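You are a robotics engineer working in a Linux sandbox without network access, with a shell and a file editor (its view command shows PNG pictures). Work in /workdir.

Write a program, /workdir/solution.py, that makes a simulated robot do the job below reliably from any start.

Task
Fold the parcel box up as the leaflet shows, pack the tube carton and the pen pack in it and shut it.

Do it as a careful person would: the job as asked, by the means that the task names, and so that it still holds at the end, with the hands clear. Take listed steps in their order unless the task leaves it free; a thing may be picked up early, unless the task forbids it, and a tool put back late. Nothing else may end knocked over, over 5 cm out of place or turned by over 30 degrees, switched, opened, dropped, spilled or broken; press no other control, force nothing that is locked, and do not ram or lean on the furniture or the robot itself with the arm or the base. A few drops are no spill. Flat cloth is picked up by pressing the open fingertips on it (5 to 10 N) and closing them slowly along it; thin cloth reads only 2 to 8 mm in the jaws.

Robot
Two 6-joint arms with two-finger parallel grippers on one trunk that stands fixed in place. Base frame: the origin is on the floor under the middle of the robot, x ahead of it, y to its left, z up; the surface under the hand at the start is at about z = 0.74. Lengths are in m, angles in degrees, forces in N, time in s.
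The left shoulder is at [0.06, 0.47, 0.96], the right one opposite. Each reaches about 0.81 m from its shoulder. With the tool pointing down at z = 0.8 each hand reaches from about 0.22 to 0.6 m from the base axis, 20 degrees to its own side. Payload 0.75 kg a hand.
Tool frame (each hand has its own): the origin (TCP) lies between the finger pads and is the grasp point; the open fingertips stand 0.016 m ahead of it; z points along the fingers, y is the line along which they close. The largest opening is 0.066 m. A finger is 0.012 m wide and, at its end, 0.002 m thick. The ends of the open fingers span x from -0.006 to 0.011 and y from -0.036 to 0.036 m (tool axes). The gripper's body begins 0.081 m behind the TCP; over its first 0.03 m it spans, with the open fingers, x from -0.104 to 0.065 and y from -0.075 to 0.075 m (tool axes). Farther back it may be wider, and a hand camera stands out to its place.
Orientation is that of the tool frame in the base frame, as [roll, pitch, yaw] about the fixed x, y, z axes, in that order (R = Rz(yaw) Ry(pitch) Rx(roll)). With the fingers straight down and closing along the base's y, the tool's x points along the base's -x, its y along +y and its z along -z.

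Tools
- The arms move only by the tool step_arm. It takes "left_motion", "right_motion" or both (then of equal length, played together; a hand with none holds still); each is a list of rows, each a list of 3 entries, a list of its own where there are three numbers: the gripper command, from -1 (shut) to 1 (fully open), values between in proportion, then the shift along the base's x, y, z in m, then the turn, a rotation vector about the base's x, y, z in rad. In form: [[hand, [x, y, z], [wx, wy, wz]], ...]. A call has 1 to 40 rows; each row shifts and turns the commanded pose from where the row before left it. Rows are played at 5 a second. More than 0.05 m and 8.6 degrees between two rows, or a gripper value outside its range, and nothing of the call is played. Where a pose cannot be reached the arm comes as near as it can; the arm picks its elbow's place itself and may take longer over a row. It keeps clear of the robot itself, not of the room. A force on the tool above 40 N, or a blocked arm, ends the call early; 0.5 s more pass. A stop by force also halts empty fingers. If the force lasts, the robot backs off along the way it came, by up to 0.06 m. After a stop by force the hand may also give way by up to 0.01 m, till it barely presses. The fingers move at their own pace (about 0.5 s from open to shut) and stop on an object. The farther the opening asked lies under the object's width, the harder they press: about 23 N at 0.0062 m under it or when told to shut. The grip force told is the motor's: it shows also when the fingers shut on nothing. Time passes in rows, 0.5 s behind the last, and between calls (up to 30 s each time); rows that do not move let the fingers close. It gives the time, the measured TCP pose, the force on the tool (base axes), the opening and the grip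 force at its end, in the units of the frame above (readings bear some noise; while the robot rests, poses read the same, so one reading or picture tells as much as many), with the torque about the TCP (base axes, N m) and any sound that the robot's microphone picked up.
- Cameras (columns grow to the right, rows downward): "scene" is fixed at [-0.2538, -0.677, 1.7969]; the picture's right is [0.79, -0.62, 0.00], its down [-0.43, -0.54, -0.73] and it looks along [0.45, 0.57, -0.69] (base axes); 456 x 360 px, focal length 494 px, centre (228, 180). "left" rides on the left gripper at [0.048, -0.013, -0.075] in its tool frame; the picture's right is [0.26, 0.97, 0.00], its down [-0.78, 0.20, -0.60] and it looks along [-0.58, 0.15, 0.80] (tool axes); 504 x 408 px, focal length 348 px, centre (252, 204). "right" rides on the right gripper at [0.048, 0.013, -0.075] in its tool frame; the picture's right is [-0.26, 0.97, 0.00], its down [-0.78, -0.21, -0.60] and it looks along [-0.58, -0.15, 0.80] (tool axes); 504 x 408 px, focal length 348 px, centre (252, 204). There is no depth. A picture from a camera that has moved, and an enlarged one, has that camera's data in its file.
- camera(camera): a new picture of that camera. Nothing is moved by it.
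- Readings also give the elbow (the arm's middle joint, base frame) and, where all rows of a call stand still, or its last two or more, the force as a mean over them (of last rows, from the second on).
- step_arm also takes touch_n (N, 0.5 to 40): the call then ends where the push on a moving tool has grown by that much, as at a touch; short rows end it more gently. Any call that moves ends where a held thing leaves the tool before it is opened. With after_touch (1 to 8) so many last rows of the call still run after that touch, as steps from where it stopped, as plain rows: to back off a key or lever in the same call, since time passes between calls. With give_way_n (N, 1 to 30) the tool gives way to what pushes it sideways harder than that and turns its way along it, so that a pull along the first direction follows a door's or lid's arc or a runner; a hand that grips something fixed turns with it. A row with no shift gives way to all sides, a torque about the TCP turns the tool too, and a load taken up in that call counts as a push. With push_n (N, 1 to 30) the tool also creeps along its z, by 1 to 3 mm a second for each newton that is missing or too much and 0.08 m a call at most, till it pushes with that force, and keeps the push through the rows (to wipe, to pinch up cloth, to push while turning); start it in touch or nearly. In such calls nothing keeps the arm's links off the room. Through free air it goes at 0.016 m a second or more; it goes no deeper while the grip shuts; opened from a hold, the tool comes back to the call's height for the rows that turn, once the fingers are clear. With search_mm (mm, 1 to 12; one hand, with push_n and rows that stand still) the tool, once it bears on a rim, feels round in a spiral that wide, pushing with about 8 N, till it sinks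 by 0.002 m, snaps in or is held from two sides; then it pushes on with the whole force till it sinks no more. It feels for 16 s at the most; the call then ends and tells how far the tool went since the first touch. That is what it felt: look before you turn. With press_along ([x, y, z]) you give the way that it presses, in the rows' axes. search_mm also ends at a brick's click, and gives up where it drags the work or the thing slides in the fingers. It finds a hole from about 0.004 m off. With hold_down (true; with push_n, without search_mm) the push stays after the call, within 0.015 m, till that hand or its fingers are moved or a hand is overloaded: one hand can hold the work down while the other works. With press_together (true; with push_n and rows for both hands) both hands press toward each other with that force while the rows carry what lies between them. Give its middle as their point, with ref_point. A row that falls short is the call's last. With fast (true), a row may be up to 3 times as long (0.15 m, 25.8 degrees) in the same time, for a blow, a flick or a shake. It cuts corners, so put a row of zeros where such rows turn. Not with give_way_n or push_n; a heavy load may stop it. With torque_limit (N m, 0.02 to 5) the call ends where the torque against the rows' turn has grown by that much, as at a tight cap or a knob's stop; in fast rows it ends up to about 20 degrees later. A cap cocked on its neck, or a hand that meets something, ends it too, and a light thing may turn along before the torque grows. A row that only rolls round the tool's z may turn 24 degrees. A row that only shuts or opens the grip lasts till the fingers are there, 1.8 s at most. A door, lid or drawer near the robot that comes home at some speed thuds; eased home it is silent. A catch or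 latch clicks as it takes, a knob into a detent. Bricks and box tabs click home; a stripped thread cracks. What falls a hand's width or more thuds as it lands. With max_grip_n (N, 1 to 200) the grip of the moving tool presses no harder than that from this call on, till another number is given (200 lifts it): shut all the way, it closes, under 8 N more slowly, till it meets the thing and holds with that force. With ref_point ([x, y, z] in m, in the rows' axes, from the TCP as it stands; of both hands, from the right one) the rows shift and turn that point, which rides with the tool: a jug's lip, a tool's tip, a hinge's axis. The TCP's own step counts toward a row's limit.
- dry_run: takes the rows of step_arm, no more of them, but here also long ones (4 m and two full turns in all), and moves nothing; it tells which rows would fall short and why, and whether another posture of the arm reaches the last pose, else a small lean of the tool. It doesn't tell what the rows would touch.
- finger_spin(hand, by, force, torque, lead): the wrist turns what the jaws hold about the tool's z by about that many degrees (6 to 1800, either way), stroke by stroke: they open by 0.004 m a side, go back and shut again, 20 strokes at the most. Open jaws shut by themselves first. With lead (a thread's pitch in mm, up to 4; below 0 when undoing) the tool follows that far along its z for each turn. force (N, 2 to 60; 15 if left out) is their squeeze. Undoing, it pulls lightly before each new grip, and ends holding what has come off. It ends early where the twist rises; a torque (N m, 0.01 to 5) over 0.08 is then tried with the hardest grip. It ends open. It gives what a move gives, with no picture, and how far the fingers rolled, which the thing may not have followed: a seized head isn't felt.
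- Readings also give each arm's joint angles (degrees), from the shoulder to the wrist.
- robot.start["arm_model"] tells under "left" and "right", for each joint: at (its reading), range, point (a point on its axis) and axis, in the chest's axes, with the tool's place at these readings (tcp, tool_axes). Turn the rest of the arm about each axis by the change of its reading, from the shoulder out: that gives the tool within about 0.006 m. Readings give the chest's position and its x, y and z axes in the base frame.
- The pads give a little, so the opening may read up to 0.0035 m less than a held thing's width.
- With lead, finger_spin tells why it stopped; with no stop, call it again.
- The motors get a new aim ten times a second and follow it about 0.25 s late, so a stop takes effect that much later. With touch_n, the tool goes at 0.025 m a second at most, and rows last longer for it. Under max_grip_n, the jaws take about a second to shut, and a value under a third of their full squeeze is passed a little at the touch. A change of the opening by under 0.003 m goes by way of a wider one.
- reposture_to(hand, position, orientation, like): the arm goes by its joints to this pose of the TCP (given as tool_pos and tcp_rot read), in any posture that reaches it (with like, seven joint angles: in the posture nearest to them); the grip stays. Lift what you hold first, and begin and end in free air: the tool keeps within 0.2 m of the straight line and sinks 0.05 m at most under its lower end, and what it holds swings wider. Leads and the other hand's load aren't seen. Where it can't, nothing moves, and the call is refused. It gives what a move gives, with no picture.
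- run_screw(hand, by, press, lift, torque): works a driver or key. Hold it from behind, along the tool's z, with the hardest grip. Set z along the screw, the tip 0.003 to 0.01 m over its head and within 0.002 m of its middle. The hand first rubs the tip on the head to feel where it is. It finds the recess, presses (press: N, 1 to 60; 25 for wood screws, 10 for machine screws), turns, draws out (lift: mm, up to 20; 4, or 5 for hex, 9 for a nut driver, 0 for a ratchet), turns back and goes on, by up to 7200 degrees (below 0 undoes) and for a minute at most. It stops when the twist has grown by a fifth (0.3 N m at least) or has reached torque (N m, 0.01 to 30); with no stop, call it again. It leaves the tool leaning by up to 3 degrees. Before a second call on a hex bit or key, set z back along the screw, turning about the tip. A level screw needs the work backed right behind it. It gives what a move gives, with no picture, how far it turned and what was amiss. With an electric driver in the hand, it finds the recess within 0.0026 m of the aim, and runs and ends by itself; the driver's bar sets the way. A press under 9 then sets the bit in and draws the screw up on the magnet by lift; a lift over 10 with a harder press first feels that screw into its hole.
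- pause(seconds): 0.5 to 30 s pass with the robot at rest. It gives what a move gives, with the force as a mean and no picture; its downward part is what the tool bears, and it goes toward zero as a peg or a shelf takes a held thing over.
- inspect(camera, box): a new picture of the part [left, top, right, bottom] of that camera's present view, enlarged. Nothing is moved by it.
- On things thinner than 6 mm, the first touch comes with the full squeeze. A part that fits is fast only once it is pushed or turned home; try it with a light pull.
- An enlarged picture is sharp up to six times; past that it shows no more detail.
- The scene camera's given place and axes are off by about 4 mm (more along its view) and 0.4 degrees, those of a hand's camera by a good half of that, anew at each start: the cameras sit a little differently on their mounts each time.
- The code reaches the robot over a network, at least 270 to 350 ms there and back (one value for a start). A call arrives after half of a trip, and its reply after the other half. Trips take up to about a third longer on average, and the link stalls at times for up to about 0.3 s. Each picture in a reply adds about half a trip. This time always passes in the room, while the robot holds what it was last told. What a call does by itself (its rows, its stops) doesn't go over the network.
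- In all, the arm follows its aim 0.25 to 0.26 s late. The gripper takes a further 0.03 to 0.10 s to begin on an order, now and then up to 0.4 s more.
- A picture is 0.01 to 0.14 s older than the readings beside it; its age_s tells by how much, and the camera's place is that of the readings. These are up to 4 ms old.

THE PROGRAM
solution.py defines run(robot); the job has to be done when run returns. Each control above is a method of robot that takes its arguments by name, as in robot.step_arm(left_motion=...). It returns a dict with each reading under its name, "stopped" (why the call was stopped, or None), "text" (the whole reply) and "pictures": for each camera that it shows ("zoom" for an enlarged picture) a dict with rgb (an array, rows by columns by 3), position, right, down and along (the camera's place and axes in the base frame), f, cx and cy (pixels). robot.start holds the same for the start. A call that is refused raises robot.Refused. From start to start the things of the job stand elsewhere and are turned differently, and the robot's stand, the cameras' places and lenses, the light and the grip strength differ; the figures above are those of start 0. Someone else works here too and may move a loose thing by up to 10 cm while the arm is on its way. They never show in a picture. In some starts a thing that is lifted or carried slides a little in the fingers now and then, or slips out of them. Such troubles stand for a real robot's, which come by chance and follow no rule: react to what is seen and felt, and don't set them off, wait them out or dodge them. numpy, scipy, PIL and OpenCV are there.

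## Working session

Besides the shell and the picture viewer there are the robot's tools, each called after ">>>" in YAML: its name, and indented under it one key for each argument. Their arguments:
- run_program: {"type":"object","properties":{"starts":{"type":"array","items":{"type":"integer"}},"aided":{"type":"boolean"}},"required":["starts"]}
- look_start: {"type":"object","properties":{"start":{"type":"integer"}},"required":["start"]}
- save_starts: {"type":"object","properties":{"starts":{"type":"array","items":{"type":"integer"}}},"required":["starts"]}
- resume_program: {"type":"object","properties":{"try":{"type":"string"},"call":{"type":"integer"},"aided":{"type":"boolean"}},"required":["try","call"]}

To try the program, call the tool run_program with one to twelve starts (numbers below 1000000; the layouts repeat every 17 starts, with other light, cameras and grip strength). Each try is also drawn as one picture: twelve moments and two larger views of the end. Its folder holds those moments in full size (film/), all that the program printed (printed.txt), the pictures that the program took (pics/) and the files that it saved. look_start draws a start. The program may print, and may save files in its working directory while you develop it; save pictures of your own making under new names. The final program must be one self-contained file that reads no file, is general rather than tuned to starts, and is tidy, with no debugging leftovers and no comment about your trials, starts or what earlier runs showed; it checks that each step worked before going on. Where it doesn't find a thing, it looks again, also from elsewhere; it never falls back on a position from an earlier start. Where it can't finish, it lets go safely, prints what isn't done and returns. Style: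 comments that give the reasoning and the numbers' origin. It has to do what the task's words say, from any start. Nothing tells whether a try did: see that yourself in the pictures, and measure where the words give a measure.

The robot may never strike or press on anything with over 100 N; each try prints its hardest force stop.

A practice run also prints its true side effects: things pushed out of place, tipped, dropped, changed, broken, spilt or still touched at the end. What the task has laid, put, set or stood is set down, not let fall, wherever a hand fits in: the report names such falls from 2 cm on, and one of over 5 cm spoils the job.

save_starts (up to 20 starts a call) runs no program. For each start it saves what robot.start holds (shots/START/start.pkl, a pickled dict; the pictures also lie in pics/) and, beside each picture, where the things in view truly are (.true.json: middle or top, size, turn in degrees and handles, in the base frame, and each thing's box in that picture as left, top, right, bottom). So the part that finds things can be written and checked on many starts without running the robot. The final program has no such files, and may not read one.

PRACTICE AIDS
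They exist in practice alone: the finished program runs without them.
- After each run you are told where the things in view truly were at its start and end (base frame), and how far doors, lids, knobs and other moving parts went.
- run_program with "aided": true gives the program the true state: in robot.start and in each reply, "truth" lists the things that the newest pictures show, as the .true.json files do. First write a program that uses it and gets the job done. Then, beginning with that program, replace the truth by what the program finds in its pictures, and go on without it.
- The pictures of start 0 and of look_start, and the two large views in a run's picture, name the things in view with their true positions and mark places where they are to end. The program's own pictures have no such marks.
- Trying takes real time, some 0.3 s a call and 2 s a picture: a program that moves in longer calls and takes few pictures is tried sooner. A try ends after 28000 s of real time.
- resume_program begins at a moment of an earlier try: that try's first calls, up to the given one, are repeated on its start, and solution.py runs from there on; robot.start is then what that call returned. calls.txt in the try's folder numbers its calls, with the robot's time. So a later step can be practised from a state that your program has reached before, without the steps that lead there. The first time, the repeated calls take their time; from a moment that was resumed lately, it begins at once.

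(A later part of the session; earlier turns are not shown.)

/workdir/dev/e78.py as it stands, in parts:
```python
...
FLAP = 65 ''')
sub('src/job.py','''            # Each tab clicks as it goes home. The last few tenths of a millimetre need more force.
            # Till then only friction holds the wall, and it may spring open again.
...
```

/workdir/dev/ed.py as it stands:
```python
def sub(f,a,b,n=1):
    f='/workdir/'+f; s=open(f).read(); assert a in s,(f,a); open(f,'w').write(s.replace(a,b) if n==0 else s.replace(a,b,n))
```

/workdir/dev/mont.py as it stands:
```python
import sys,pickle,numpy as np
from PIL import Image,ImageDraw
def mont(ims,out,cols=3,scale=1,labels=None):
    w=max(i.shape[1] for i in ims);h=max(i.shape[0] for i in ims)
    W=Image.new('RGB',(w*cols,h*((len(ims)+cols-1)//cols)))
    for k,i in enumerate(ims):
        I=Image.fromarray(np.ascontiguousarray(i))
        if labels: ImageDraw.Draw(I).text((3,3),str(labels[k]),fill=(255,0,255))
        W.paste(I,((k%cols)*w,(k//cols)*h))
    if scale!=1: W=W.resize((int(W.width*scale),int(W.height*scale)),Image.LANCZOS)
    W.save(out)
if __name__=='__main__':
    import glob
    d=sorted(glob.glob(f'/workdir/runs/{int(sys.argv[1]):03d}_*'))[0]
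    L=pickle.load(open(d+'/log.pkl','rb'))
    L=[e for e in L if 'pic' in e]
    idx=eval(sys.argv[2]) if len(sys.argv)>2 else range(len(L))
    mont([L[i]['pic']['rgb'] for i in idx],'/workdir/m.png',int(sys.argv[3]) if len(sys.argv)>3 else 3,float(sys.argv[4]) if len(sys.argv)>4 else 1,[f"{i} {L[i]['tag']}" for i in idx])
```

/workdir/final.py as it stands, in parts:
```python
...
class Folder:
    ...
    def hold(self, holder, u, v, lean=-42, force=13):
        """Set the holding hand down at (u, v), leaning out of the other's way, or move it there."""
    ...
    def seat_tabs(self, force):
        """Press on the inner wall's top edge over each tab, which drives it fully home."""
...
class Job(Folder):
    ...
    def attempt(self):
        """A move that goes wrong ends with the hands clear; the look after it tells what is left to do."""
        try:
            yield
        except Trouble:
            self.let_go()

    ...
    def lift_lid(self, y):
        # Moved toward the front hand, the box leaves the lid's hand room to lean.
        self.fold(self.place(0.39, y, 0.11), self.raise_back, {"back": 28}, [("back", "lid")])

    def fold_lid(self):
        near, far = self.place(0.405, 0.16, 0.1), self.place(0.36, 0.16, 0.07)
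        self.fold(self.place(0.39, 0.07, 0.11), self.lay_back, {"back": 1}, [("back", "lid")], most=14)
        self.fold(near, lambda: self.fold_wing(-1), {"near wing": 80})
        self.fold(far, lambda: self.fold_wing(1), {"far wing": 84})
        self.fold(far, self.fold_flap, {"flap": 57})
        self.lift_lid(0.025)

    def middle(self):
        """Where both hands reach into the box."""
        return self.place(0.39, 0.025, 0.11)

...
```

```bash
cd /workdir/dev; python3 - <<'E'
from ed import sub
sub('src/job.py','''        self.lift_lid(0.025)
''','''        self.lift_lid(0.025)
        # Each grip on the front wall draws its tabs up a little: its top gives a degree of the ten that they hold.
        with self.attempt():
            self.seat_tabs(15)
''')
E
python3 t.py "[(0.40,0.05,90,0.25,0,0,0),(0.42,-0.05,-90,0.32,0.008,-0.01,0.07),(0.40,0.05,90,0.32,0.008,-0.01,-0.07)]" q | tail; python3 t.py "[(0.40,0.05,90,0.25,0,0,0)]" t | tail -32 | cut -c1-170; cd ..; python3 mkfinal.py; diff final_v78.py final.py; cp final.py final_v80.py; cp final.py solution.py; python3 -m py_compile solution.py
```

```text
0.4 0.05 90 0.25 0 0 0
0.42 -0.05 -90 0.32 0.008 -0.01 0.07
0.4 0.05 90 0.32 0.008 -0.01 -0.07
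raising the far side TROUBLE the left hand cannot reach [0.515 0.114 0.768]
       insisted  t=803 gap=25 low=30 reach=0.538 qm=15 q4=38 plat=149 y=-0.105..-0.017 {'L lid': (0, 12), 'R lid': (0, 12), 'R flap': (0, 40), 'R far wing': (4, 28)}
folding th far wing t=809 gap=27 low=33 reach=0.538 qm=15 q4=39 plat=149 y=-0.097..-0.017 {'L lid': (0, 4), 'R lid': (0, 0), 'R flap': (0, 32), 'R far wing': (0, 0)}
     flat        t=828 gap=52 low=26 reach=0.563 qm=18 q4=38 plat=114 y=-0.242..-0.020 {'L lid': (0, 12)}
     85          t=831 gap=28 low=27 reach=0.359 qm=34 q4=44 plat=114 y=-0.204..-0.020 {'L lid': (0, 12), 'R flap': (0, 24)}
     over        t=840 gap=34 low=25 reach=0.370 qm=34 q4=35 plat=114 y=-0.268..-0.020 {'L lid': (0, 12), 'R flap': (0, 16), 'R lid': (0, 8)}
folding th flap  t=846 gap=50 low=32 reach=0.520 qm=18 q4=36 plat=114 y=-0.155..-0.020 {'L lid': (0, 4), 'R lid': (0, 4), 'R flap': (0, 4)}
folding th       t=865 gap=77 low=88 reach=0.545 qm=25 q4=40 plat=116 y=0.081..0.260 {'L front': (0, 0), 'L top': (0, 24), 'L inner': (0, 4)}
     back up     t=894 gap=75 low=26 reach=0.531 qm=28 q4=31 plat=42 y=-0.337..-0.232 {'L top': (3, 44), 'L inner': (4, 44), 'L near side': (0, 0), 'R lid': (0, 0)}
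folding th back  t=903 gap=82 low=42 reach=0.456 qm=28 q4=33 plat=42 y=0.000..0.000 {'L top': (3, 44), 'L inner': (4, 44), 'L near side': (0, 0), 'R flap': (0, 32), 'R li
     over tab    t=911 gap=226 low=122 reach=0.470 qm=35 q4=39 plat=90 y=0.000..0.000 {}
     seated      t=914 gap=232 low=115 reach=0.470 qm=34 q4=56 plat=98 y=0.000..0.000 {'L front': (6, 0), 'L top': (3, 0), 'L inner': (4, 0)}
     off tab     t=916 gap=226 low=115 reach=0.471 qm=34 q4=56 plat=98 y=0.000..0.000 {'L front': (6, 0), 'L top': (3, 0), 'L inner': (4, 0)}
     over tab    t=918 gap=224 low=122 reach=0.536 qm=23 q4=60 plat=126 y=0.000..0.000 {}
     seated      t=920 gap=233 low=115 reach=0.536 qm=22 q4=67 plat=191 y=0.000..0.000 {'L front': (6, 0), 'L top': (3, 0), 'L inner': (4, 0)}
     off tab     t=923 gap=227 low=115 reach=0.536 qm=22 q4=67 plat=191 y=0.000..0.000 {'L front': (6, 0), 'L top': (3, 0), 'L inner': (4, 0)}
     picked pen  t=940 gap=206 low=69 reach=0.568 qm=25 q4=33 plat=140 y=-0.434..-0.346 {}
     carried pe  t=955 gap=379 low=72 reach=0.585 qm=12 q4=38 plat=144 y=-0.025..-0.007 {}
packing          t=958 gap=398 low=72 reach=0.565 qm=12 q4=68 plat=144 y=-0.048..0.016 {}
     in box 1.0  t=964 gap=248 low=158 reach=0.585 qm=19 q4=69 plat=169 y=0.000..0.000 {}
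     picked tub  t=981 gap=348 low=69 reach=0.426 qm=44 q4=33 plat=140 y=0.354..0.441 {}
     carried tu  t=995 gap=376 low=72 reach=0.543 qm=17 q4=37 plat=144 y=0.035..0.053 {}
packing          t=998 gap=378 low=72 reach=0.543 qm=17 q4=63 plat=144 y=0.004..0.084 {'L top': (5, 40), 'L inner': (4, 40)}
     in box 1.0  t=1004 gap=314 low=158 reach=0.573 qm=24 q4=69 plat=167 y=0.000..0.000 {}
     49          t=1028 gap=78 low=42 reach=0.473 qm=28 q4=31 plat=42 y=0.000..0.000 {'L top': (3, 44), 'L inner': (4, 44), 'L near side': (0, 0), 'R lid': (0, 0)}
     taken       t=1044 gap=29 low=42 reach=0.482 qm=28 q4=33 plat=42 y=0.000..0.000 {'L top': (3, 44), 'L inner': (4, 44), 'L near side': (0, 0), 'R lid': (0, 20), 'L fl
     flap in     t=1052 gap=43 low=49 reach=0.476 qm=31 q4=35 plat=144 y=0.000..0.000 {'L lid': (2, 0), 'L flap': (0, 16), 'R back': (0, 0), 'R lid': (2, 8)}
     rolled      t=1057 gap=79 low=49 reach=0.499 qm=30 q4=39 plat=144 y=0.000..0.000 {'L lid': (0, 12), 'L flap': (0, 12), 'R back': (0, 0), 'R lid': (2, 8)}
     eased       t=1059 gap=60 low=49 reach=0.536 qm=23 q4=35 plat=144 y=0.000..0.000 {'L lid': (0, 12), 'L flap': (0, 0), 'R back': (0, 0), 'R lid': (2, 8)}
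     home        t=1069 gap=60 low=49 reach=0.536 qm=22 q4=73 plat=144 y=0.000..0.000 {'L lid': (0, 24), 'R back': (0, 0), 'R lid': (2, 8), 'L flap': (5, 0)}
     back off    t=1072 gap=60 low=49 reach=0.539 qm=22 q4=35 plat=144 y=0.000..0.000 {'L lid': (0, 4), 'L flap': (5, 0), 'R back': (0, 0), 'R lid': (2, 8)}
shutting t back,lid t=1072 gap=999 low=999 reach=0.000 qm=999 q4=999 plat=999 y=0.000..0.000 {}
park             t=1085 gap=99 low=91 reach=0.566 qm=27 q4=38 plat=151 y=0.000..0.000 {}
never used: [] set()
1926 lines
1883a1884,1886
>         # Each grip on the front wall draws its tabs up a little: its top gives a degree of the ten that they hold.
>         with self.attempt():
>             self.seat_tabs(15)
```

>>> run_program:
  starts: [2057,2040,3403,3405,3406,3412,3414,3417,3426,3427,3432,3433]
  aided: false

```text
start 2057: the program ran to its end; ended at 1515 s after 610 calls; force stops 0; side effects: none; picture: runs/080_start2057/film.png
truly, at the start (base frame, m): parcel box middle [0.346, 0.224, 0.741], turned -174.0 degrees; tube carton middle [0.379, 0.504, 0.749], turned 63.0 degrees; parcel box inside top [0.347, 0.222, 0.743], turned -174.0 degrees; pen pack middle [0.402, -0.307, 0.749], turned -64.0 degrees; parcel box right lid wing middle [0.264, 0.008, 0.741], turned to 0.0 degrees (shut 90.0, open 0.0); parcel box lid middle [0.367, 0.022, 0.741], turned to 0.0 degrees (shut 90.0, open 0.0); parcel box right back ear middle [0.244, 0.109, 0.741], turned to 0.0 degrees (shut 90.0, open 0.0); parcel box lid flap middle [0.377, -0.072, 0.741], turned to 0.0 degrees (shut 90.0, open 0.0); parcel box back wall middle [0.357, 0.12, 0.741], turned to -0.0 degrees (shut 90.0, open 0.0); parcel box inner wall middle [0.33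, 0.379, 0.741], turned to 0.0 degrees (shut 90.0, open 0.0); parcel box wall top middle [0.333, 0.354, 0.741], turned to -0.0 degrees (shut 90.0, open 0.0); parcel box front wall middle [0.336, 0.328, 0.741], turned to -0.0 degrees (shut 90.0, open 0.0); parcel box left lid wing middle [0.471, 0.03, 0.741], turned to 0.0 degrees (shut 90.0, open 0.0); parcel box left front ear middle [0.449, 0.342, 0.741], turned to -0.0 degrees (shut 90.0, open 0.0); parcel box right side middle [0.233, 0.212, 0.741], turned to 0.0 degrees (shut 90.0, open 0.0); parcel box right front ear middle [0.222, 0.318, 0.741], turned to -0.0 degrees (shut 90.0, open 0.0)
truly, at the end (base frame, m): parcel box middle [0.407, 0.026, 0.741], turned -179.0 degrees; parcel box inside top [0.407, 0.025, 0.743], turned -179.0 degrees; yellow painting shirt middle [0.64, 0.531, 0.778], its own corners (two of the hem, then the upper outer ends) [[0.662, 0.561, 0.745], [0.652, 0.503, 0.745], [0.672, 0.436, 0.745], [0.596, 0.581, 0.745]], the middle of its top edge [0.635, 0.496, 0.804], 17% lying open
truly, parts that move: parcel box right lid wing turns from 90 (shut) to 0 (open) degrees: 0 at the start, 0 to 160.3 on the way, 94.1 at the end; parcel box lid turns from 90 (shut) to 0 (open) degrees: 0 at the start, -0.7 to 93.6 on the way, 93.4 at the end; parcel box right back ear turns from 90 (shut) to 0 (open) degrees: 0 at the start, -27.9 to 151.4 on the way, 89.4 at the end; parcel box lid flap turns from 90 (shut) to 0 (open) degrees: 0 at the start, 0 to 134.3 on the way, 86.2 at the end; parcel box back wall turns from 90 (shut) to 0 (open) degrees: -0 at the start, -1 to 90.6 on the way, 87.2 at the end; parcel box inner wall turns from 90 (shut) to 0 (open) degrees: 0 at the start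, 0 to 106.7 on the way, 89.4 at the end; parcel box wall top turns from 90 (shut) to 0 (open) degrees: -0 at the start, -0 to 98.9 on the way, 89.7 at the end; parcel box front wall turns from 90 (shut) to 0 (open) degrees: -0 at the start, -0.1 to 91.5 on the way, 89.3 at the end
The box is folded, packed and shut.

start 2040: the program ran to its end; ended at 1582 s after 629 calls; force stops 0; side effects: none; picture: runs/080_start2040/film.png
truly, at the start (base frame, m): parcel box middle [0.346, 0.224, 0.741], turned -174.0 degrees; tube carton middle [0.379, 0.504, 0.749], turned 63.0 degrees; parcel box inside top [0.347, 0.222, 0.743], turned -174.0 degrees; pen pack middle [0.402, -0.307, 0.749], turned -64.0 degrees; parcel box right lid wing middle [0.264, 0.008, 0.741], turned to 0.0 degrees (shut 90.0, open 0.0); parcel box lid middle [0.367, 0.022, 0.741], turned to 0.0 degrees (shut 90.0, open 0.0); parcel box lid flap middle [0.377, -0.072, 0.741], turned to 0.0 degrees (shut 90.0, open 0.0); parcel box right back ear middle [0.244, 0.109, 0.741], turned to 0.0 degrees (shut 90.0, open 0.0); parcel box back wall middle [0.357, 0.12, 0.741], turned to -0.0 degrees (shut 90.0, open 0.0); parcel box inner wall middle [0.33, 0.379, 0.741], turned to 0.0 degrees (shut 90.0, open 0.0); parcel box wall top middle [0.333, 0.354, 0.741], turned to -0.0 degrees (shut 90.0, open 0.0); parcel box left front ear middle [0.449, 0.342, 0.741], turned to -0.0 degrees (shut 90.0, open 0.0); parcel box front wall middle [0.336, 0.328, 0.741], turned to -0.0 degrees (shut 90.0, open 0.0); parcel box left lid wing middle [0.471, 0.03, 0.741], turned to 0.0 degrees (shut 90.0, open 0.0); parcel box left back ear middle [0.47, 0.133, 0.741], turned to 0.0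 degrees (shut 90.0, open 0.0); parcel box right side middle [0.233, 0.212, 0.741], turned to 0.0 degrees (shut 90.0, open 0.0)
truly, at the end (base frame, m): parcel box middle [0.408, 0.027, 0.741], turned -180.0 degrees; parcel box inside top [0.408, 0.025, 0.743], turned -180.0 degrees; yellow painting shirt middle [0.64, 0.531, 0.778], its own corners (two of the hem, then the upper outer ends) [[0.662, 0.561, 0.745], [0.652, 0.503, 0.745], [0.672, 0.436, 0.745], [0.596, 0.581, 0.745]], the middle of its top edge [0.635, 0.496, 0.804], 17% lying open
truly, parts that move: parcel box right lid wing turns from 90 (shut) to 0 (open) degrees: 0 at the start, 0 to 159.5 on the way, 94.1 at the end; parcel box lid turns from 90 (shut) to 0 (open) degrees: 0 at the start, -0.3 to 94.5 on the way, 94.5 at the end; parcel box lid flap turns from 90 (shut) to 0 (open) degrees: 0 at the start, 0 to 131.1 on the way, 85.1 at the end; parcel box right back ear turns from 90 (shut) to 0 (open) degrees: 0 at the start, -25.7 to 151.1 on the way, 89.4 at the end; parcel box back wall turns from 90 (shut) to 0 (open) degrees: -0 at the start, -1.1 to 90.6 on the way, 87.3 at the end; parcel box inner wall turns from 90 (shut) to 0 (open) degrees: 0 at the start, -0.7 to 108.4 on the way, 89.4 at the end; parcel box wall top turns from 90 (shut) to 0 (open) degrees: -0 at the start, -0 to 106.9 on the way, 89.7 at the end; parcel box left front ear turns from 90 (shut) to 0 (open) degrees: -0 at the start, -55.2 to 143.7 on the way, 89.6 at the end
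The box is folded, packed and shut.

start 3403: the program ran to its end; ended at 1474 s after 576 calls; force stops 0; side effects: none; picture: runs/080_start3403/film.png
truly, at the start (base frame, m): parcel box middle [0.365, 0.232, 0.741], turned 174.0 degrees; tube carton middle [0.404, 0.493, 0.749], turned 114.0 degrees; parcel box inside top [0.365, 0.23, 0.743], turned 174.0 degrees; pen pack middle [0.37, -0.177, 0.749], turned 34.0 degrees; parcel box right lid wing middle [0.239, 0.038, 0.741], turned to 0.0 degrees (shut 90.0, open 0.0); parcel box lid middle [0.343, 0.03, 0.741], turned to 0.0 degrees (shut 90.0, open 0.0); parcel box lid flap middle [0.333, -0.064, 0.741], turned to 0.0 degrees (shut 90.0, open 0.0); parcel box back wall middle [0.353, 0.128, 0.741], turned to -0.0 degrees (shut 90.0, open 0.0); parcel box left lid wing middle [0.446, 0.015, 0.741], turned to 0.0 degrees (shut 90.0, open 0.0); parcel box left back ear middle [0.467, 0.116, 0.741], turned to 0.0 degrees (shut 90.0, open 0.0); parcel box right front ear middle [0.263, 0.35, 0.741], turned to -0.0 degrees (shut 90.0, open 0.0); parcel box wall top middle [0.379, 0.361, 0.741], turned to -0.0 degrees (shut 90.0, open 0.0); parcel box left side middle [0.478, 0.219, 0.741], turned to 0.0 degrees (shut 90.0, open 0.0); parcel box inner wall middle [0.381, 0.386, 0.741], turned to 0.0 degrees (shut 90.0, open 0.0); parcel box front wall middle [0.376, 0.335, 0.741], turned to -0.0 degrees (shut 90.0, open 0.0); parcel box left front ear middle [0.49, 0.326, 0.741], turned to -0.0 degrees (shut 90.0, open 0.0)
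truly, at the end (base frame, m): parcel box middle [0.397, 0.035, 0.741], turned -179.0 degrees; parcel box inside top [0.397, 0.033, 0.743], turned -179.0 degrees
truly, parts that move: parcel box right lid wing turns from 90 (shut) to 0 (open) degrees: 0 at the start, 0 to 162.9 on the way, 96.7 at the end; parcel box lid turns from 90 (shut) to 0 (open) degrees: 0 at the start, -0.7 to 94.5 on the way, 94.5 at the end; parcel box lid flap turns from 90 (shut) to 0 (open) degrees: 0 at the start, 0 to 130.3 on the way, 85.1 at the end; parcel box back wall turns from 90 (shut) to 0 (open) degrees: -0 at the start, -2.1 to 90.6 on the way, 87.6 at the end; parcel box left lid wing turns from 90 (shut) to 0 (open) degrees: 0 at the start, 0 to 170 on the way, 97.4 at the end; parcel box left back ear turns from 90 (shut) to 0 (open) degrees: 0 at the start, -12.7 to 148.3 on the way, 89.4 at the end; parcel box right front ear turns from 90 (shut) to 0 (open) degrees: -0 at the start, -34.2 to 143.7 on the way, 89.6 at the end; parcel box wall top turns from 90 (shut) to 0 (open) degrees: -0 at the start, -0 to 105.9 on the way, 90.8 at the end
The box is folded, packed and shut.

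start 3405: the program ran to its end; ended at 1454 s after 566 calls; force stops 0; side effects: none; picture: runs/080_start3405/film.png
truly, at the start (base frame, m): parcel box middle [0.44, 0.086, 0.741], turned 158.0 degrees; tube carton middle [0.494, 0.344, 0.749], turned -1.0 degrees; parcel box inside top [0.439, 0.084, 0.743], turned 158.0 degrees; pen pack middle [0.48, -0.405, 0.749], turned -101.0 degrees; parcel box right front ear middle [0.375, 0.228, 0.741], turned to -0.0 degrees (shut 90.0, open 0.0); parcel box wall top middle [0.49, 0.206, 0.741], turned to -0.0 degrees (shut 90.0, open 0.0); parcel box inner wall middle [0.499, 0.23, 0.741], turned to 0.0 degrees (shut 90.0, open 0.0); parcel box front wall middle [0.48, 0.182, 0.741], turned to -0.0 degrees (shut 90.0, open 0.0); parcel box right side middle [0.334, 0.129, 0.741], turned to 0.0 degrees (shut 90.0, open 0.0); parcel box right lid wing middle [0.265, -0.065, 0.741], turned to 0.0 degrees (shut 90.0, open 0.0); parcel box lid middle [0.362, -0.102, 0.741], turned to 0.0 degrees (shut 90.0, open 0.0); parcel box left front ear middle [0.586, 0.141, 0.741], turned to -0.0 degrees (shut 90.0, open 0.0); parcel box lid flap middle [0.326, -0.19, 0.741], turned to 0.0 degrees (shut 90.0, open 0.0); parcel box right back ear middle [0.295, 0.033, 0.741], turned to 0.0 degrees (shut 90.0, open 0.0); parcel box back wall middle [0.4, -0.011, 0.741], turned to -0.0 degrees (shut 90.0, open 0.0); parcel box left side middle [0.545, 0.042, 0.741], turned to 0.0 degrees (shut 90.0, open 0.0)
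truly, at the end (base frame, m): parcel box middle [0.4, 0.038, 0.741], turned -179.0 degrees; parcel box inside top [0.401, 0.036, 0.743], turned -179.0 degrees
truly, parts that move: parcel box right front ear turns from 90 (shut) to 0 (open) degrees: -0 at the start, -34.2 to 143.5 on the way, 89.6 at the end; parcel box wall top turns from 90 (shut) to 0 (open) degrees: -0 at the start, -0 to 100 on the way, 91.1 at the end; parcel box inner wall turns from 90 (shut) to 0 (open) degrees: 0 at the start, -0.5 to 102.7 on the way, 88 at the end; parcel box front wall turns from 90 (shut) to 0 (open) degrees: -0 at the start, -0.2 to 91.1 on the way, 89.4 at the end; parcel box right side turns from 90 (shut) to 0 (open) degrees: 0 at the start, 0 to 145.8 on the way, 89.7 at the end; parcel box right lid wing turns from 90 (shut) to 0 (open) degrees: 0 at the start, 0 to 155.7 on the way, 91.5 at the end; parcel box lid turns from 90 (shut) to 0 (open) degrees: 0 at the start, -1 to 93.8 on the way, 93.8 at the end; parcel box left front ear turns from 90 (shut) to 0 (open) degrees: -0 at the start, -54.4 to 143.1 on the way, 89.6 at the end
The box is folded, packed and shut.

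start 3406: the program ran to its end; ended at 1417 s after 553 calls; force stops 0; side effects: none; picture: runs/080_start3406/film.png
truly, at the start (base frame, m): parcel box middle [0.431, 0.041, 0.741], turned 158.0 degrees; tube carton middle [0.367, 0.386, 0.749], turned 37.0 degrees; parcel box inside top [0.43, 0.04, 0.743], turned 158.0 degrees; pen pack middle [0.467, -0.343, 0.749], turned -60.0 degrees; parcel box right side middle [0.325, 0.085, 0.741], turned to 0.0 degrees (shut 90.0, open 0.0); parcel box right front ear middle [0.366, 0.183, 0.741], turned to -0.0 degrees (shut 90.0, open 0.0); parcel box front wall middle [0.47, 0.138, 0.741], turned to -0.0 degrees (shut 90.0, open 0.0); parcel box wall top middle [0.48, 0.162, 0.741], turned to -0.0 degrees (shut 90.0, open 0.0); parcel box inner wall middle [0.49, 0.185, 0.741], turned to 0.0 degrees (shut 90.0, open 0.0); parcel box back wall middle [0.391, -0.055, 0.741], turned to -0.0 degrees (shut 90.0, open 0.0); parcel box lid middle [0.354, -0.147, 0.741], turned to 0.0 degrees (shut 90.0, open 0.0); parcel box lid flap middle [0.318, -0.234, 0.741], turned to 0.0 degrees (shut 90.0, open 0.0); parcel box left side middle [0.537, -0.002, 0.741], turned to 0.0 degrees (shut 90.0, open 0.0); parcel box left front ear middle [0.577, 0.097, 0.741], turned to -0.0 degrees (shut 90.0, open 0.0); parcel box left lid wing middle [0.449, -0.189, 0.741], turned to 0.0 degrees (shut 90.0, open 0.0); parcel box left back ear middle [0.497, -0.098, 0.741], turned to 0.0 degrees (shut 90.0, open 0.0)
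truly, at the end (base frame, m): 
truly, parts that move: parcel box right side turns from 90 (shut) to 0 (open) degrees: 0 at the start, 0 to 146.7 on the way, 89.5 at the end; parcel box right front ear turns from 90 (shut) to 0 (open) degrees: -0 at the start, -33.5 to 143.5 on the way, 89.6 at the end; parcel box front wall turns from 90 (shut) to 0 (open) degrees: -0 at the start, -0.1 to 90.8 on the way, 89.4 at the end; parcel box wall top turns from 90 (shut) to 0 (open) degrees: -0 at the start, -0 to 102.6 on the way, 90.9 at the end; parcel box inner wall turns from 90 (shut) to 0 (open) degrees: 0 at the start, -0.7 to 101.6 on the way, 88.2 at the end; parcel box back wall turns from 90 (shut) to 0 (open) degrees: -0 at the start, -1.3 to 90.6 on the way, 88.4 at the end; parcel box lid turns from 90 (shut) to 0 (open) degrees: 0 at the start, -0.4 to 94.1 on the way, 94.1 at the end; parcel box lid flap turns from 90 (shut) to 0 (open) degrees: 0 at the start, 0 to 133.4 on the way, 85.7 at the end
The box is folded, packed and shut.

start 3412: the program ran to its end; ended at 1495 s after 577 calls; force stops 0; side effects: none; picture: runs/080_start3412/film.png
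truly, at the start (base frame, m): parcel box middle [0.403, 0.109, 0.741], turned 148.0 degrees; tube carton middle [0.506, 0.403, 0.749], turned -112.0 degrees; parcel box inside top [0.402, 0.108, 0.743], turned 148.0 degrees; pen pack middle [0.338, -0.331, 0.749], turned -57.0 degrees; parcel box lid middle [0.297, -0.064, 0.741], turned to 0.0 degrees (shut 90.0, open 0.0); parcel box right front ear middle [0.362, 0.26, 0.741], turned to -0.0 degrees (shut 90.0, open 0.0); parcel box back wall middle [0.348, 0.021, 0.741], turned to -0.0 degrees (shut 90.0, open 0.0); parcel box lid flap middle [0.247, -0.144, 0.741], turned to 0.0 degrees (shut 90.0, open 0.0); parcel box inner wall middle [0.484, 0.242, 0.741], turned to 0.0 degrees (shut 90.0, open 0.0); parcel box wall top middle [0.471, 0.22, 0.741], turned to -0.0 degrees (shut 90.0, open 0.0); parcel box left lid wing middle [0.384, -0.121, 0.741], turned to 0.0 degrees (shut 90.0, open 0.0); parcel box front wall middle [0.458, 0.198, 0.741], turned to -0.0 degrees (shut 90.0, open 0.0); parcel box left back ear middle [0.446, -0.038, 0.741], turned to 0.0 degrees (shut 90.0, open 0.0); parcel box left front ear middle [0.556, 0.141, 0.741], turned to -0.0 degrees (shut 90.0, open 0.0); parcel box left side middle [0.5, 0.05, 0.741], turned to 0.0 degrees (shut 90.0, open 0.0); yellow painting shirt middle [0.689, 0.431, 0.778], its own corners (two of the hem, then the upper outer ends) [[0.712, 0.461, 0.745], [0.702, 0.403, 0.745], [0.721, 0.337, 0.745], [0.646, 0.482, 0.745]], the middle of its top edge [0.685, 0.396, 0.804], 17% lying open
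truly, at the end (base frame, m): parcel box middle [0.392, 0.039, 0.741], turned -179.0 degrees; parcel box inside top [0.392, 0.037, 0.743], turned -179.0 degrees
truly, parts that move: parcel box lid turns from 90 (shut) to 0 (open) degrees: 0 at the start, -0.5 to 94.1 on the way, 94.1 at the end; parcel box right front ear turns from 90 (shut) to 0 (open) degrees: -0 at the start, -33.2 to 144.1 on the way, 89.6 at the end; parcel box back wall turns from 90 (shut) to 0 (open) degrees: -0 at the start, -1.4 to 90.6 on the way, 87.3 at the end; parcel box lid flap turns from 90 (shut) to 0 (open) degrees: 0 at the start, 0 to 119.9 on the way, 85.5 at the end; parcel box inner wall turns from 90 (shut) to 0 (open) degrees: 0 at the start, -0.5 to 106.5 on the way, 89.2 at the end; parcel box wall top turns from 90 (shut) to 0 (open) degrees: -0 at the start, -0 to 103.4 on the way, 89.9 at the end; parcel box left lid wing turns from 90 (shut) to 0 (open) degrees: 0 at the start, 0 to 163.9 on the way, 94.2 at the end; parcel box front wall turns from 90 (shut) to 0 (open) degrees: -0 at the start, -0.1 to 90.7 on the way, 89.3 at the end
The box is folded, packed and shut.

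start 3414: the program ran to its end; ended at 1357 s after 538 calls; force stops 0; side effects: none; picture: runs/080_start3414/film.png
truly, at the start (base frame, m): parcel box middle [0.446, 0.071, 0.741], turned 173.0 degrees; tube carton middle [0.449, 0.378, 0.749], turned -24.0 degrees; parcel box inside top [0.446, 0.069, 0.743], turned 173.0 degrees; pen pack middle [0.358, -0.326, 0.749], turned 150.0 degrees; parcel box right lid wing middle [0.318, -0.122, 0.741], turned to 0.0 degrees (shut 90.0, open 0.0); parcel box right back ear middle [0.321, -0.019, 0.741], turned to 0.0 degrees (shut 90.0, open 0.0); parcel box right front ear middle [0.346, 0.19, 0.741], turned to -0.0 degrees (shut 90.0, open 0.0); parcel box lid middle [0.422, -0.131, 0.741], turned to 0.0 degrees (shut 90.0, open 0.0); parcel box back wall middle [0.434, -0.033, 0.741], turned to -0.0 degrees (shut 90.0, open 0.0); parcel box wall top middle [0.462, 0.2, 0.741], turned to -0.0 degrees (shut 90.0, open 0.0); parcel box inner wall middle [0.465, 0.225, 0.741], turned to 0.0 degrees (shut 90.0, open 0.0); parcel box front wall middle [0.459, 0.174, 0.741], turned to -0.0 degrees (shut 90.0, open 0.0); parcel box lid flap middle [0.411, -0.225, 0.741], turned to 0.0 degrees (shut 90.0, open 0.0); parcel box right side middle [0.333, 0.084, 0.741], turned to 0.0 degrees (shut 90.0, open 0.0); parcel box left lid wing middle [0.525, -0.147, 0.741], turned to 0.0 degrees (shut 90.0, open 0.0); parcel box left back ear middle [0.547, -0.046, 0.741], turned to 0.0 degrees (shut 90.0, open 0.0)
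truly, at the end (base frame, m): parcel box inside top [0.396, 0.033, 0.743], turned -180.0 degrees
truly, parts that move: parcel box right lid wing turns from 90 (shut) to 0 (open) degrees: 0 at the start, 0 to 161.7 on the way, 95.3 at the end; parcel box right back ear turns from 90 (shut) to 0 (open) degrees: 0 at the start, -33.5 to 151 on the way, 89.4 at the end; parcel box right front ear turns from 90 (shut) to 0 (open) degrees: -0 at the start, -37.3 to 143.6 on the way, 89.6 at the end; parcel box lid turns from 90 (shut) to 0 (open) degrees: 0 at the start, -0.3 to 93.4 on the way, 93.4 at the end; parcel box back wall turns from 90 (shut) to 0 (open) degrees: -0 at the start, -0.5 to 90.6 on the way, 87.2 at the end; parcel box wall top turns from 90 (shut) to 0 (open) degrees: -0 at the start, -0 to 104.8 on the way, 90.8 at the end; parcel box inner wall turns from 90 (shut) to 0 (open) degrees: 0 at the start, 0 to 108.7 on the way, 88.3 at the end; parcel box front wall turns from 90 (shut) to 0 (open) degrees: -0 at the start, -0.2 to 90.5 on the way, 89.3 at the end
The box is folded, packed and shut.

start 3417: the program ran to its end; ended at 1509 s after 592 calls; force stops 0; side effects: none; picture: runs/080_start3417/film.png
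truly, at the start (base frame, m): parcel box middle [0.346, 0.224, 0.741], turned -174.0 degrees; tube carton middle [0.379, 0.504, 0.749], turned 63.0 degrees; parcel box inside top [0.347, 0.222, 0.743], turned -174.0 degrees; pen pack middle [0.402, -0.307, 0.749], turned -64.0 degrees; parcel box right lid wing middle [0.264, 0.008, 0.741], turned to 0.0 degrees (shut 90.0, open 0.0); parcel box lid middle [0.367, 0.022, 0.741], turned to 0.0 degrees (shut 90.0, open 0.0); parcel box right back ear middle [0.244, 0.109, 0.741], turned to 0.0 degrees (shut 90.0, open 0.0); parcel box lid flap middle [0.377, -0.072, 0.741], turned to 0.0 degrees (shut 90.0, open 0.0); parcel box back wall middle [0.357, 0.12, 0.741], turned to -0.0 degrees (shut 90.0, open 0.0); parcel box left lid wing middle [0.471, 0.03, 0.741], turned to 0.0 degrees (shut 90.0, open 0.0); parcel box inner wall middle [0.33, 0.379, 0.741], turned to 0.0 degrees (shut 90.0, open 0.0); parcel box wall top middle [0.333, 0.354, 0.741], turned to -0.0 degrees (shut 90.0, open 0.0); parcel box right side middle [0.233, 0.212, 0.741], turned to 0.0 degrees (shut 90.0, open 0.0); parcel box left back ear middle [0.47, 0.133, 0.741], turned to 0.0 degrees (shut 90.0, open 0.0); parcel box front wall middle [0.336, 0.328, 0.741], turned to -0.0 degrees (shut 90.0, open 0.0); parcel box left front ear middle [0.449, 0.342, 0.741], turned to -0.0 degrees (shut 90.0, open 0.0)
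truly, at the end (base frame, m): parcel box middle [0.41, 0.03, 0.741], turned -180.0 degrees; parcel box inside top [0.41, 0.028, 0.743], turned -180.0 degrees; yellow painting shirt middle [0.64, 0.531, 0.778], its own corners (two of the hem, then the upper outer ends) [[0.662, 0.561, 0.745], [0.652, 0.503, 0.745], [0.672, 0.436, 0.745], [0.596, 0.581, 0.745]], the middle of its top edge [0.635, 0.496, 0.804], 17% lying open
truly, parts that move: parcel box right lid wing turns from 90 (shut) to 0 (open) degrees: 0 at the start, 0 to 161.2 on the way, 95.1 at the end; parcel box lid turns from 90 (shut) to 0 (open) degrees: 0 at the start, -0.3 to 94.1 on the way, 94.1 at the end; parcel box right back ear turns from 90 (shut) to 0 (open) degrees: 0 at the start, -27.9 to 151.1 on the way, 89.6 at the end; parcel box lid flap turns from 90 (shut) to 0 (open) degrees: 0 at the start, 0 to 133.2 on the way, 85.7 at the end; parcel box back wall turns from 90 (shut) to 0 (open) degrees: -0 at the start, -1 to 90.6 on the way, 88.2 at the end; parcel box left lid wing turns from 90 (shut) to 0 (open) degrees: 0 at the start, 0 to 166.2 on the way, 95.9 at the end; parcel box inner wall turns from 90 (shut) to 0 (open) degrees: 0 at the start, -0.8 to 108.4 on the way, 88.5 at the end; parcel box wall top turns from 90 (shut) to 0 (open) degrees: -0 at the start, -0 to 100.7 on the way, 90.6 at the end
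The box is folded, packed and shut.

start 3426: the program ran to its end; ended at 1382 s after 543 calls; force stops 0; side effects: none; picture: runs/080_start3426/film.png
truly, at the start (base frame, m): parcel box middle [0.454, 0.127, 0.741], turned 170.0 degrees; tube carton middle [0.544, 0.4, 0.749], turned -158.0 degrees; parcel box inside top [0.454, 0.125, 0.743], turned 170.0 degrees; pen pack middle [0.544, -0.263, 0.749], turned -7.0 degrees; parcel box right front ear middle [0.359, 0.251, 0.741], turned to -0.0 degrees (shut 90.0, open 0.0); parcel box right side middle [0.341, 0.146, 0.741], turned to 0.0 degrees (shut 90.0, open 0.0); parcel box front wall middle [0.471, 0.23, 0.741], turned to -0.0 degrees (shut 90.0, open 0.0); parcel box right lid wing middle [0.316, -0.059, 0.741], turned to 0.0 degrees (shut 90.0, open 0.0); parcel box wall top middle [0.476, 0.255, 0.741], turned to -0.0 degrees (shut 90.0, open 0.0); parcel box inner wall middle [0.48, 0.28, 0.741], turned to 0.0 degrees (shut 90.0, open 0.0); parcel box right back ear middle [0.324, 0.044, 0.741], turned to 0.0 degrees (shut 90.0, open 0.0); parcel box lid middle [0.42, -0.074, 0.741], turned to -0.0 degrees (shut 90.0, open 0.0); parcel box lid flap middle [0.404, -0.167, 0.741], turned to 0.0 degrees (shut 90.0, open 0.0); parcel box back wall middle [0.436, 0.024, 0.741], turned to -0.0 degrees (shut 90.0, open 0.0); parcel box left front ear middle [0.584, 0.213, 0.741], turned to -0.0 degrees (shut 90.0, open 0.0); parcel box left side middle [0.566, 0.108, 0.741], turned to 0.0 degrees (shut 90.0, open 0.0)
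truly, at the end (base frame, m): parcel box middle [0.415, 0.034, 0.741], turned -180.0 degrees; parcel box inside top [0.415, 0.032, 0.743], turned -180.0 degrees
truly, parts that move: parcel box right front ear turns from 90 (shut) to 0 (open) degrees: -0 at the start, -37.4 to 142.9 on the way, 89.6 at the end; parcel box right side turns from 90 (shut) to 0 (open) degrees: 0 at the start, 0 to 147.9 on the way, 90.2 at the end; parcel box front wall turns from 90 (shut) to 0 (open) degrees: -0 at the start, -0.1 to 90.8 on the way, 89.4 at the end; parcel box right lid wing turns from 90 (shut) to 0 (open) degrees: 0 at the start, 0 to 162.2 on the way, 95.3 at the end; parcel box wall top turns from 90 (shut) to 0 (open) degrees: -0 at the start, -0 to 101.2 on the way, 94.5 at the end; parcel box inner wall turns from 90 (shut) to 0 (open) degrees: 0 at the start, -0.3 to 107 on the way, 84.6 at the end; parcel box right back ear turns from 90 (shut) to 0 (open) degrees: 0 at the start, -33.4 to 151.4 on the way, 89.4 at the end; parcel box lid turns from 90 (shut) to 0 (open) degrees: -0 at the start, -0.4 to 94.8 on the way, 94.8 at the end
The box is folded, packed and shut.

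start 3427: the program ran to its end; ended at 1447 s after 565 calls; force stops 0; side effects: none; picture: runs/080_start3427/film.png
truly, at the start (base frame, m): parcel box middle [0.289, 0.129, 0.741], turned 178.0 degrees; tube carton middle [0.357, 0.44, 0.749], turned -118.0 degrees; parcel box inside top [0.289, 0.128, 0.743], turned 178.0 degrees; pen pack middle [0.376, -0.247, 0.749], turned 85.0 degrees; parcel box back wall middle [0.285, 0.025, 0.741], turned to -0.0 degrees (shut 90.0, open 0.0); parcel box lid middle [0.281, -0.074, 0.741], turned to 0.0 degrees (shut 90.0, open 0.0); parcel box left back ear middle [0.399, 0.021, 0.741], turned to 0.0 degrees (shut 90.0, open 0.0); parcel box left lid wing middle [0.385, -0.081, 0.741], turned to 0.0 degrees (shut 90.0, open 0.0); parcel box right lid wing middle [0.177, -0.073, 0.741], turned to 0.0 degrees (shut 90.0, open 0.0); parcel box lid flap middle [0.278, -0.168, 0.741], turned to 0.0 degrees (shut 90.0, open 0.0); parcel box left side middle [0.403, 0.125, 0.741], turned to 0.0 degrees (shut 90.0, open 0.0); parcel box right side middle [0.175, 0.134, 0.741], turned to 0.0 degrees (shut 90.0, open 0.0); parcel box left front ear middle [0.407, 0.232, 0.741], turned to -0.0 degrees (shut 90.0, open 0.0); parcel box inner wall middle [0.295, 0.285, 0.741], turned to 0.0 degrees (shut 90.0, open 0.0); parcel box wall top middle [0.294, 0.259, 0.741], turned to -0.0 degrees (shut 90.0, open 0.0); parcel box front wall middle [0.293, 0.234, 0.741], turned to -0.0 degrees (shut 90.0, open 0.0)
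truly, at the end (base frame, m): parcel box middle [0.395, 0.036, 0.741], turned -180.0 degrees; parcel box inside top [0.395, 0.035, 0.743], turned -180.0 degrees
truly, parts that move: parcel box back wall turns from 90 (shut) to 0 (open) degrees: -0 at the start, -1 to 90.6 on the way, 88.3 at the end; parcel box lid turns from 90 (shut) to 0 (open) degrees: 0 at the start, -0.3 to 94.2 on the way, 94.2 at the end; parcel box left back ear turns from 90 (shut) to 0 (open) degrees: 0 at the start, -14.3 to 148.9 on the way, 90 at the end; parcel box left lid wing turns from 90 (shut) to 0 (open) degrees: 0 at the start, 0 to 165.7 on the way, 96.6 at the end; parcel box right lid wing turns from 90 (shut) to 0 (open) degrees: 0 at the start, 0 to 163.6 on the way, 96.5 at the end; parcel box lid flap turns from 90 (shut) to 0 (open) degrees: 0 at the start, 0 to 129.1 on the way, 85.6 at the end; parcel box left side turns from 90 (shut) to 0 (open) degrees: 0 at the start, 0 to 141.3 on the way, 89.6 at the end; parcel box right side turns from 90 (shut) to 0 (open) degrees: 0 at the start, 0 to 145.6 on the way, 89.5 at the end
The box is folded, packed and shut.

start 3432: the program ran to its end; ended at 1455 s after 563 calls; force stops 0; side effects: none; picture: runs/080_start3432/film.png
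truly, at the start (base frame, m): parcel box middle [0.41, -0.077, 0.741], turned 30.0 degrees; tube carton middle [0.329, 0.355, 0.749], turned -30.0 degrees; parcel box inside top [0.409, -0.075, 0.743], turned 30.0 degrees; pen pack middle [0.338, -0.344, 0.749], turned -99.0 degrees; parcel box lid middle [0.307, 0.099, 0.741], turned to 0.0 degrees (shut 90.0, open 0.0); parcel box right lid wing middle [0.395, 0.154, 0.741], turned to 0.0 degrees (shut 90.0, open 0.0); parcel box left front ear middle [0.365, -0.226, 0.741], turned to -0.0 degrees (shut 90.0, open 0.0); parcel box back wall middle [0.357, 0.013, 0.741], turned to -0.0 degrees (shut 90.0, open 0.0); parcel box lid flap middle [0.259, 0.18, 0.741], turned to 0.0 degrees (shut 90.0, open 0.0); parcel box inner wall middle [0.488, -0.211, 0.741], turned to 0.0 degrees (shut 90.0, open 0.0); parcel box wall top middle [0.475, -0.189, 0.741], turned to -0.0 degrees (shut 90.0, open 0.0); parcel box right back ear middle [0.455, 0.07, 0.741], turned to 0.0 degrees (shut 90.0, open 0.0); parcel box front wall middle [0.462, -0.167, 0.741], turned to -0.0 degrees (shut 90.0, open 0.0); parcel box left lid wing middle [0.215, 0.049, 0.741], turned to 0.0 degrees (shut 90.0, open 0.0); parcel box left side middle [0.311, -0.134, 0.741], turned to 0.0 degrees (shut 90.0, open 0.0); parcel box left back ear middle [0.259, -0.045, 0.741], turned to 0.0 degrees (shut 90.0, open 0.0)
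truly, at the end (base frame, m): parcel box inside top [0.388, -0.033, 0.743], turned 0.0 degrees; parcel box wall top middle [0.387, -0.113, 0.787], turned to 90.2 degrees (shut 90.0, open 0.0); parcel box inner wall middle [0.387, -0.11, 0.764], turned to 88.9 degrees (shut 90.0, open 0.0)
truly, parts that move: parcel box lid turns from 90 (shut) to 0 (open) degrees: 0 at the start, -0.4 to 94.6 on the way, 94.6 at the end; parcel box right lid wing turns from 90 (shut) to 0 (open) degrees: 0 at the start, 0 to 166.1 on the way, 96.2 at the end; parcel box left front ear turns from 90 (shut) to 0 (open) degrees: -0 at the start, -32.6 to 143.6 on the way, 89.6 at the end; parcel box back wall turns from 90 (shut) to 0 (open) degrees: -0 at the start, -1.3 to 90.6 on the way, 87.4 at the end; parcel box lid flap turns from 90 (shut) to 0 (open) degrees: 0 at the start, 0 to 133 on the way, 85 at the end; parcel box inner wall turns from 90 (shut) to 0 (open) degrees: 0 at the start, -0.5 to 107.8 on the way, 88.9 at the end; parcel box wall top turns from 90 (shut) to 0 (open) degrees: -0 at the start, -0 to 103.3 on the way, 90.2 at the end; parcel box right back ear turns from 90 (shut) to 0 (open) degrees: 0 at the start, -14 to 150.7 on the way, 89.4 at the end
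The box is folded, packed and shut.

start 3433: the program ran to its end; ended at 1383 s after 529 calls; force stops 0; side effects: none; picture: runs/080_start3433/film.png
truly, at the start (base frame, m): parcel box middle [0.444, -0.094, 0.741], turned -6.0 degrees; tube carton middle [0.354, 0.364, 0.749], turned -139.0 degrees; parcel box inside top [0.444, -0.093, 0.743], turned -6.0 degrees; pen pack middle [0.421, -0.434, 0.749], turned -175.0 degrees; parcel box inner wall middle [0.428, -0.249, 0.741], turned to 0.0 degrees (shut 90.0, open 0.0); parcel box wall top middle [0.431, -0.224, 0.741], turned to -0.0 degrees (shut 90.0, open 0.0); parcel box front wall middle [0.433, -0.198, 0.741], turned to -0.0 degrees (shut 90.0, open 0.0); parcel box left lid wing middle [0.362, 0.122, 0.741], turned to 0.0 degrees (shut 90.0, open 0.0); parcel box right front ear middle [0.547, -0.212, 0.741], turned to -0.0 degrees (shut 90.0, open 0.0); parcel box left front ear middle [0.32, -0.188, 0.741], turned to -0.0 degrees (shut 90.0, open 0.0); parcel box left back ear middle [0.342, 0.021, 0.741], turned to 0.0 degrees (shut 90.0, open 0.0); parcel box lid middle [0.466, 0.108, 0.741], turned to 0.0 degrees (shut 90.0, open 0.0); parcel box back wall middle [0.455, 0.01, 0.741], turned to -0.0 degrees (shut 90.0, open 0.0); parcel box lid flap middle [0.475, 0.202, 0.741], turned to 0.0 degrees (shut 90.0, open 0.0); parcel box right side middle [0.558, -0.106, 0.741], turned to 0.0 degrees (shut 90.0, open 0.0); parcel box left side middle [0.331, -0.082, 0.741], turned to 0.0 degrees (shut 90.0, open 0.0)
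truly, at the end (base frame, m): parcel box inside top [0.392, -0.034, 0.743], turned -1.0 degrees; parcel box wall top middle [0.39, -0.114, 0.787], turned to 90.3 degrees (shut 90.0, open 0.0); parcel box inner wall middle [0.39, -0.111, 0.764], turned to 88.8 degrees (shut 90.0, open 0.0)
truly, parts that move: parcel box inner wall turns from 90 (shut) to 0 (open) degrees: 0 at the start, -0.1 to 108.7 on the way, 88.8 at the end; parcel box wall top turns from 90 (shut) to 0 (open) degrees: -0 at the start, -0 to 106.1 on the way, 90.3 at the end; parcel box front wall turns from 90 (shut) to 0 (open) degrees: -0 at the start, -0.1 to 90.6 on the way, 89.3 at the end; parcel box left lid wing turns from 90 (shut) to 0 (open) degrees: 0 at the start, 0 to 157.8 on the way, 93 at the end; parcel box right front ear turns from 90 (shut) to 0 (open) degrees: -0 at the start, -53.5 to 143.3 on the way, 89.6 at the end; parcel box left front ear turns from 90 (shut) to 0 (open) degrees: -0 at the start, -38.8 to 143.1 on the way, 89.6 at the end; parcel box left back ear turns from 90 (shut) to 0 (open) degrees: 0 at the start, -35.1 to 151.5 on the way, 89.4 at the end; parcel box lid turns from 90 (shut) to 0 (open) degrees: 0 at the start, -0.4 to 93.7 on the way, 93.7 at the end
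The box is folded, packed and shut.
```

```bash
cd /workdir/dev; python3 v1.py 80; cp ../m.png ../m_before.png; python3 - <<'E'
import glob,numpy as np
from PIL import Image
from mont import mont
ims=[];lab=[]
for d in sorted(glob.glob('/workdir/runs/080_start*')):
    P=sorted(glob.glob(d+'/pics/*.png'),key=lambda p:int(p.split('/')[-1].split('_')[0]))
    L=[l.split() for l in open(d+'/calls.txt')]
    last=max(int(l[0]) for l in L if l[3]=='pause'); after=len([l for l in L if l[3]=='camera' and int(l[0])>last])
    for p in P[-after:][:2]:
        ims.append(np.array(Image.open(p).convert('RGB').resize((336,272)))); lab.append(d.split('start')[-1])
mont(ims,'/workdir/m_end.png',6,0.95,lab)
E
cd ..; cmp solution.py final_v80.py && echo same; cat runs/080_start*/printed.txt | sort | uniq -c; sed -n 1,24p solution.py; grep -n -i "open(\|pickle\|truth\|trial\|earlier run\|# dev\|print(" solution.py; awk 'length>125' solution.py | wc -l; sed -n 1846,1926p solution.py
```

```text
2040 629 calls; pauses at [146, 188, 218, 224, 237, 244, 366, 410, 619] pictures after the last pause 4
2057 610 calls; pauses at [154, 197, 222, 228, 243, 250, 375, 413, 600] pictures after the last pause 4
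3403 576 calls; pauses at [146, 195, 220, 226, 239, 247, 364, 403, 566] pictures after the last pause 4
3405 566 calls; pauses at [142, 186, 211, 219, 232, 239, 358, 391, 556] pictures after the last pause 4
3406 553 calls; pauses at [124, 178, 203, 211, 224, 232, 344, 382, 546] pictures after the last pause 2
3412 577 calls; pauses at [122, 176, 199, 207, 221, 228, 348, 388, 567] pictures after the last pause 4
3414 538 calls; pauses at [116, 160, 184, 192, 206, 213, 324, 361, 528] pictures after the last pause 4
3417 592 calls; pauses at [145, 187, 212, 219, 234, 242, 358, 399, 582] pictures after the last pause 4
3426 543 calls; pauses at [96, 149, 174, 182, 200, 208, 337, 371, 533] pictures after the last pause 4
3427 565 calls; pauses at [135, 181, 206, 213, 228, 236, 351, 388, 555] pictures after the last pause 4
3432 563 calls; pauses at [123, 176, 200, 208, 222, 229, 346, 383, 556] pictures after the last pause 2
3433 529 calls; pauses at [107, 152, 177, 184, 197, 205, 322, 356, 522] pictures after the last pause 2
same
     12 The box is folded, packed and shut.
"""Fold the parcel box as its leaflet shows, pack the tube carton and the pen pack in it, and shut it.

The hand cameras find the flat blank, and both arms are calibrated on its outline.
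Then the leaflet's steps follow: sides up, four ears in, front wall up and rolled
over the ears till its tabs click, back wall up, wings and flap folded, lid shut.
After each step a model of the box is fitted to new pictures. That tells where the
box now lies and whether the step worked; if it did not, the step is done again.

The sizes and colours of the blank, the packs and the fingers were measured in the
cameras' pictures; the forces and the spring-back on the card itself. Places for
the box and leans of the hands follow from the arms' reach and the grippers' bulk.
"""

import contextlib
import itertools
import math
import re

import cv2
import numpy as np
from scipy.optimize import least_squares
from scipy.spatial.transform import Rotation

TABLE = 0.74
1920:        print("The box is folded, packed and shut.")
1922:        print(f"Stopped: {trouble}. Not done: {'; '.join(name for name, _ in steps)}.")
0
        ears = [f"{side} {'front' if end > 0 else 'back'} ear" for side in ("near", "far")]
        least = dict.fromkeys(ears, 58)
        self.fold(self.place(0.36, 0.02, 0.07),
                  lambda: self.fold_ears(end, [ear for ear in ears if self.box.angle[ear] < least[ear]]), least)

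    def roll_front(self):
        place = self.place(0.36, 0.02, 0.07)
        self.fold(place, self.curl_front, {"top": 38})
        # A wall that is not locked springs back to about 50 degrees.
        standing = {"front": 83}, [("front", "top", "inner")]
        for _ in range(3):
            clicks = self.rig.clicks
            self.fold(place, self.lock_front, *standing)
            # Each tab clicks as it enters its slot, and a push after that drives it fully home.
            # Till then only friction holds the wall, and it may spring open again.
            for tried, force in enumerate((15, 18, 18, 18)):
                entered = self.rig.clicks >= clicks + 2
                with self.attempt():
                    if tried and not entered:
                        self.pinch_again()
                    self.seat_tabs(force)
                if not self.look(*standing):
                    break
                if entered:
                    return
        raise Trouble("the tabs have not clicked home")

    def lift_lid(self, y):
        # Moved toward the front hand, the box leaves the lid's hand room to lean.
        self.fold(self.place(0.39, y, 0.11), self.raise_back, {"back": 28}, [("back", "lid")])

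    def fold_lid(self):
        near, far = self.place(0.405, 0.16, 0.1), self.place(0.36, 0.16, 0.07)
        self.fold(self.place(0.39, 0.07, 0.11), self.lay_back, {"back": 1}, [("back", "lid")], most=14)
        self.fold(near, lambda: self.fold_wing(-1), {"near wing": 80})
        self.fold(far, lambda: self.fold_wing(1), {"far wing": 84})
        self.fold(far, self.fold_flap, {"flap": 57})
        self.lift_lid(0.025)
        # Each grip on the front wall draws its tabs up a little: its top gives a degree of the ten that they hold.
        with self.attempt():
            self.seat_tabs(15)

    def middle(self):
        """Where both hands reach into the box."""
        return self.place(0.39, 0.025, 0.11)

    def pack_both(self):
        for pack in sorted(self.packs, key=lambda pack: pack.centre[1] * self.box.flip):
            self.pack(pack, self.middle())

    def close(self):
        # A lid that is not held by its flap springs back to about 50 degrees.
        self.fold(self.middle(), self.shut, {"back": 80, "lid": 84}, [("back", "lid"), ("flap",)])

    def steps(self):
        return [("finding the things", self.prepare),
                ("raising the near side", lambda: self.raise_side(-1)),
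                ("raising the far side", lambda: self.raise_side(1)),
                ("turning in the front ears", lambda: self.turn_ears(1)),
                ("turning in the back ears", lambda: self.turn_ears(-1)),
                ("locking the front wall", self.roll_front),
                ("raising the back wall", lambda: self.lift_lid(0.07)),
                ("folding the wings and the flap", self.fold_lid),
                ("packing", self.pack_both),
                ("shutting the lid", self.close)]


def run(robot):
    job = Job(Rig(robot))
    steps = job.steps()
    try:
        while steps:
            steps[0][1]()
            del steps[0]
        print("The box is folded, packed and shut.")
    except Exception as trouble:    # whatever the cause, the hands must not stay on the work
        print(f"Stopped: {trouble}. Not done: {'; '.join(name for name, _ in steps)}.")
        job.let_go()
    with job.attempt():
        job.park()
```

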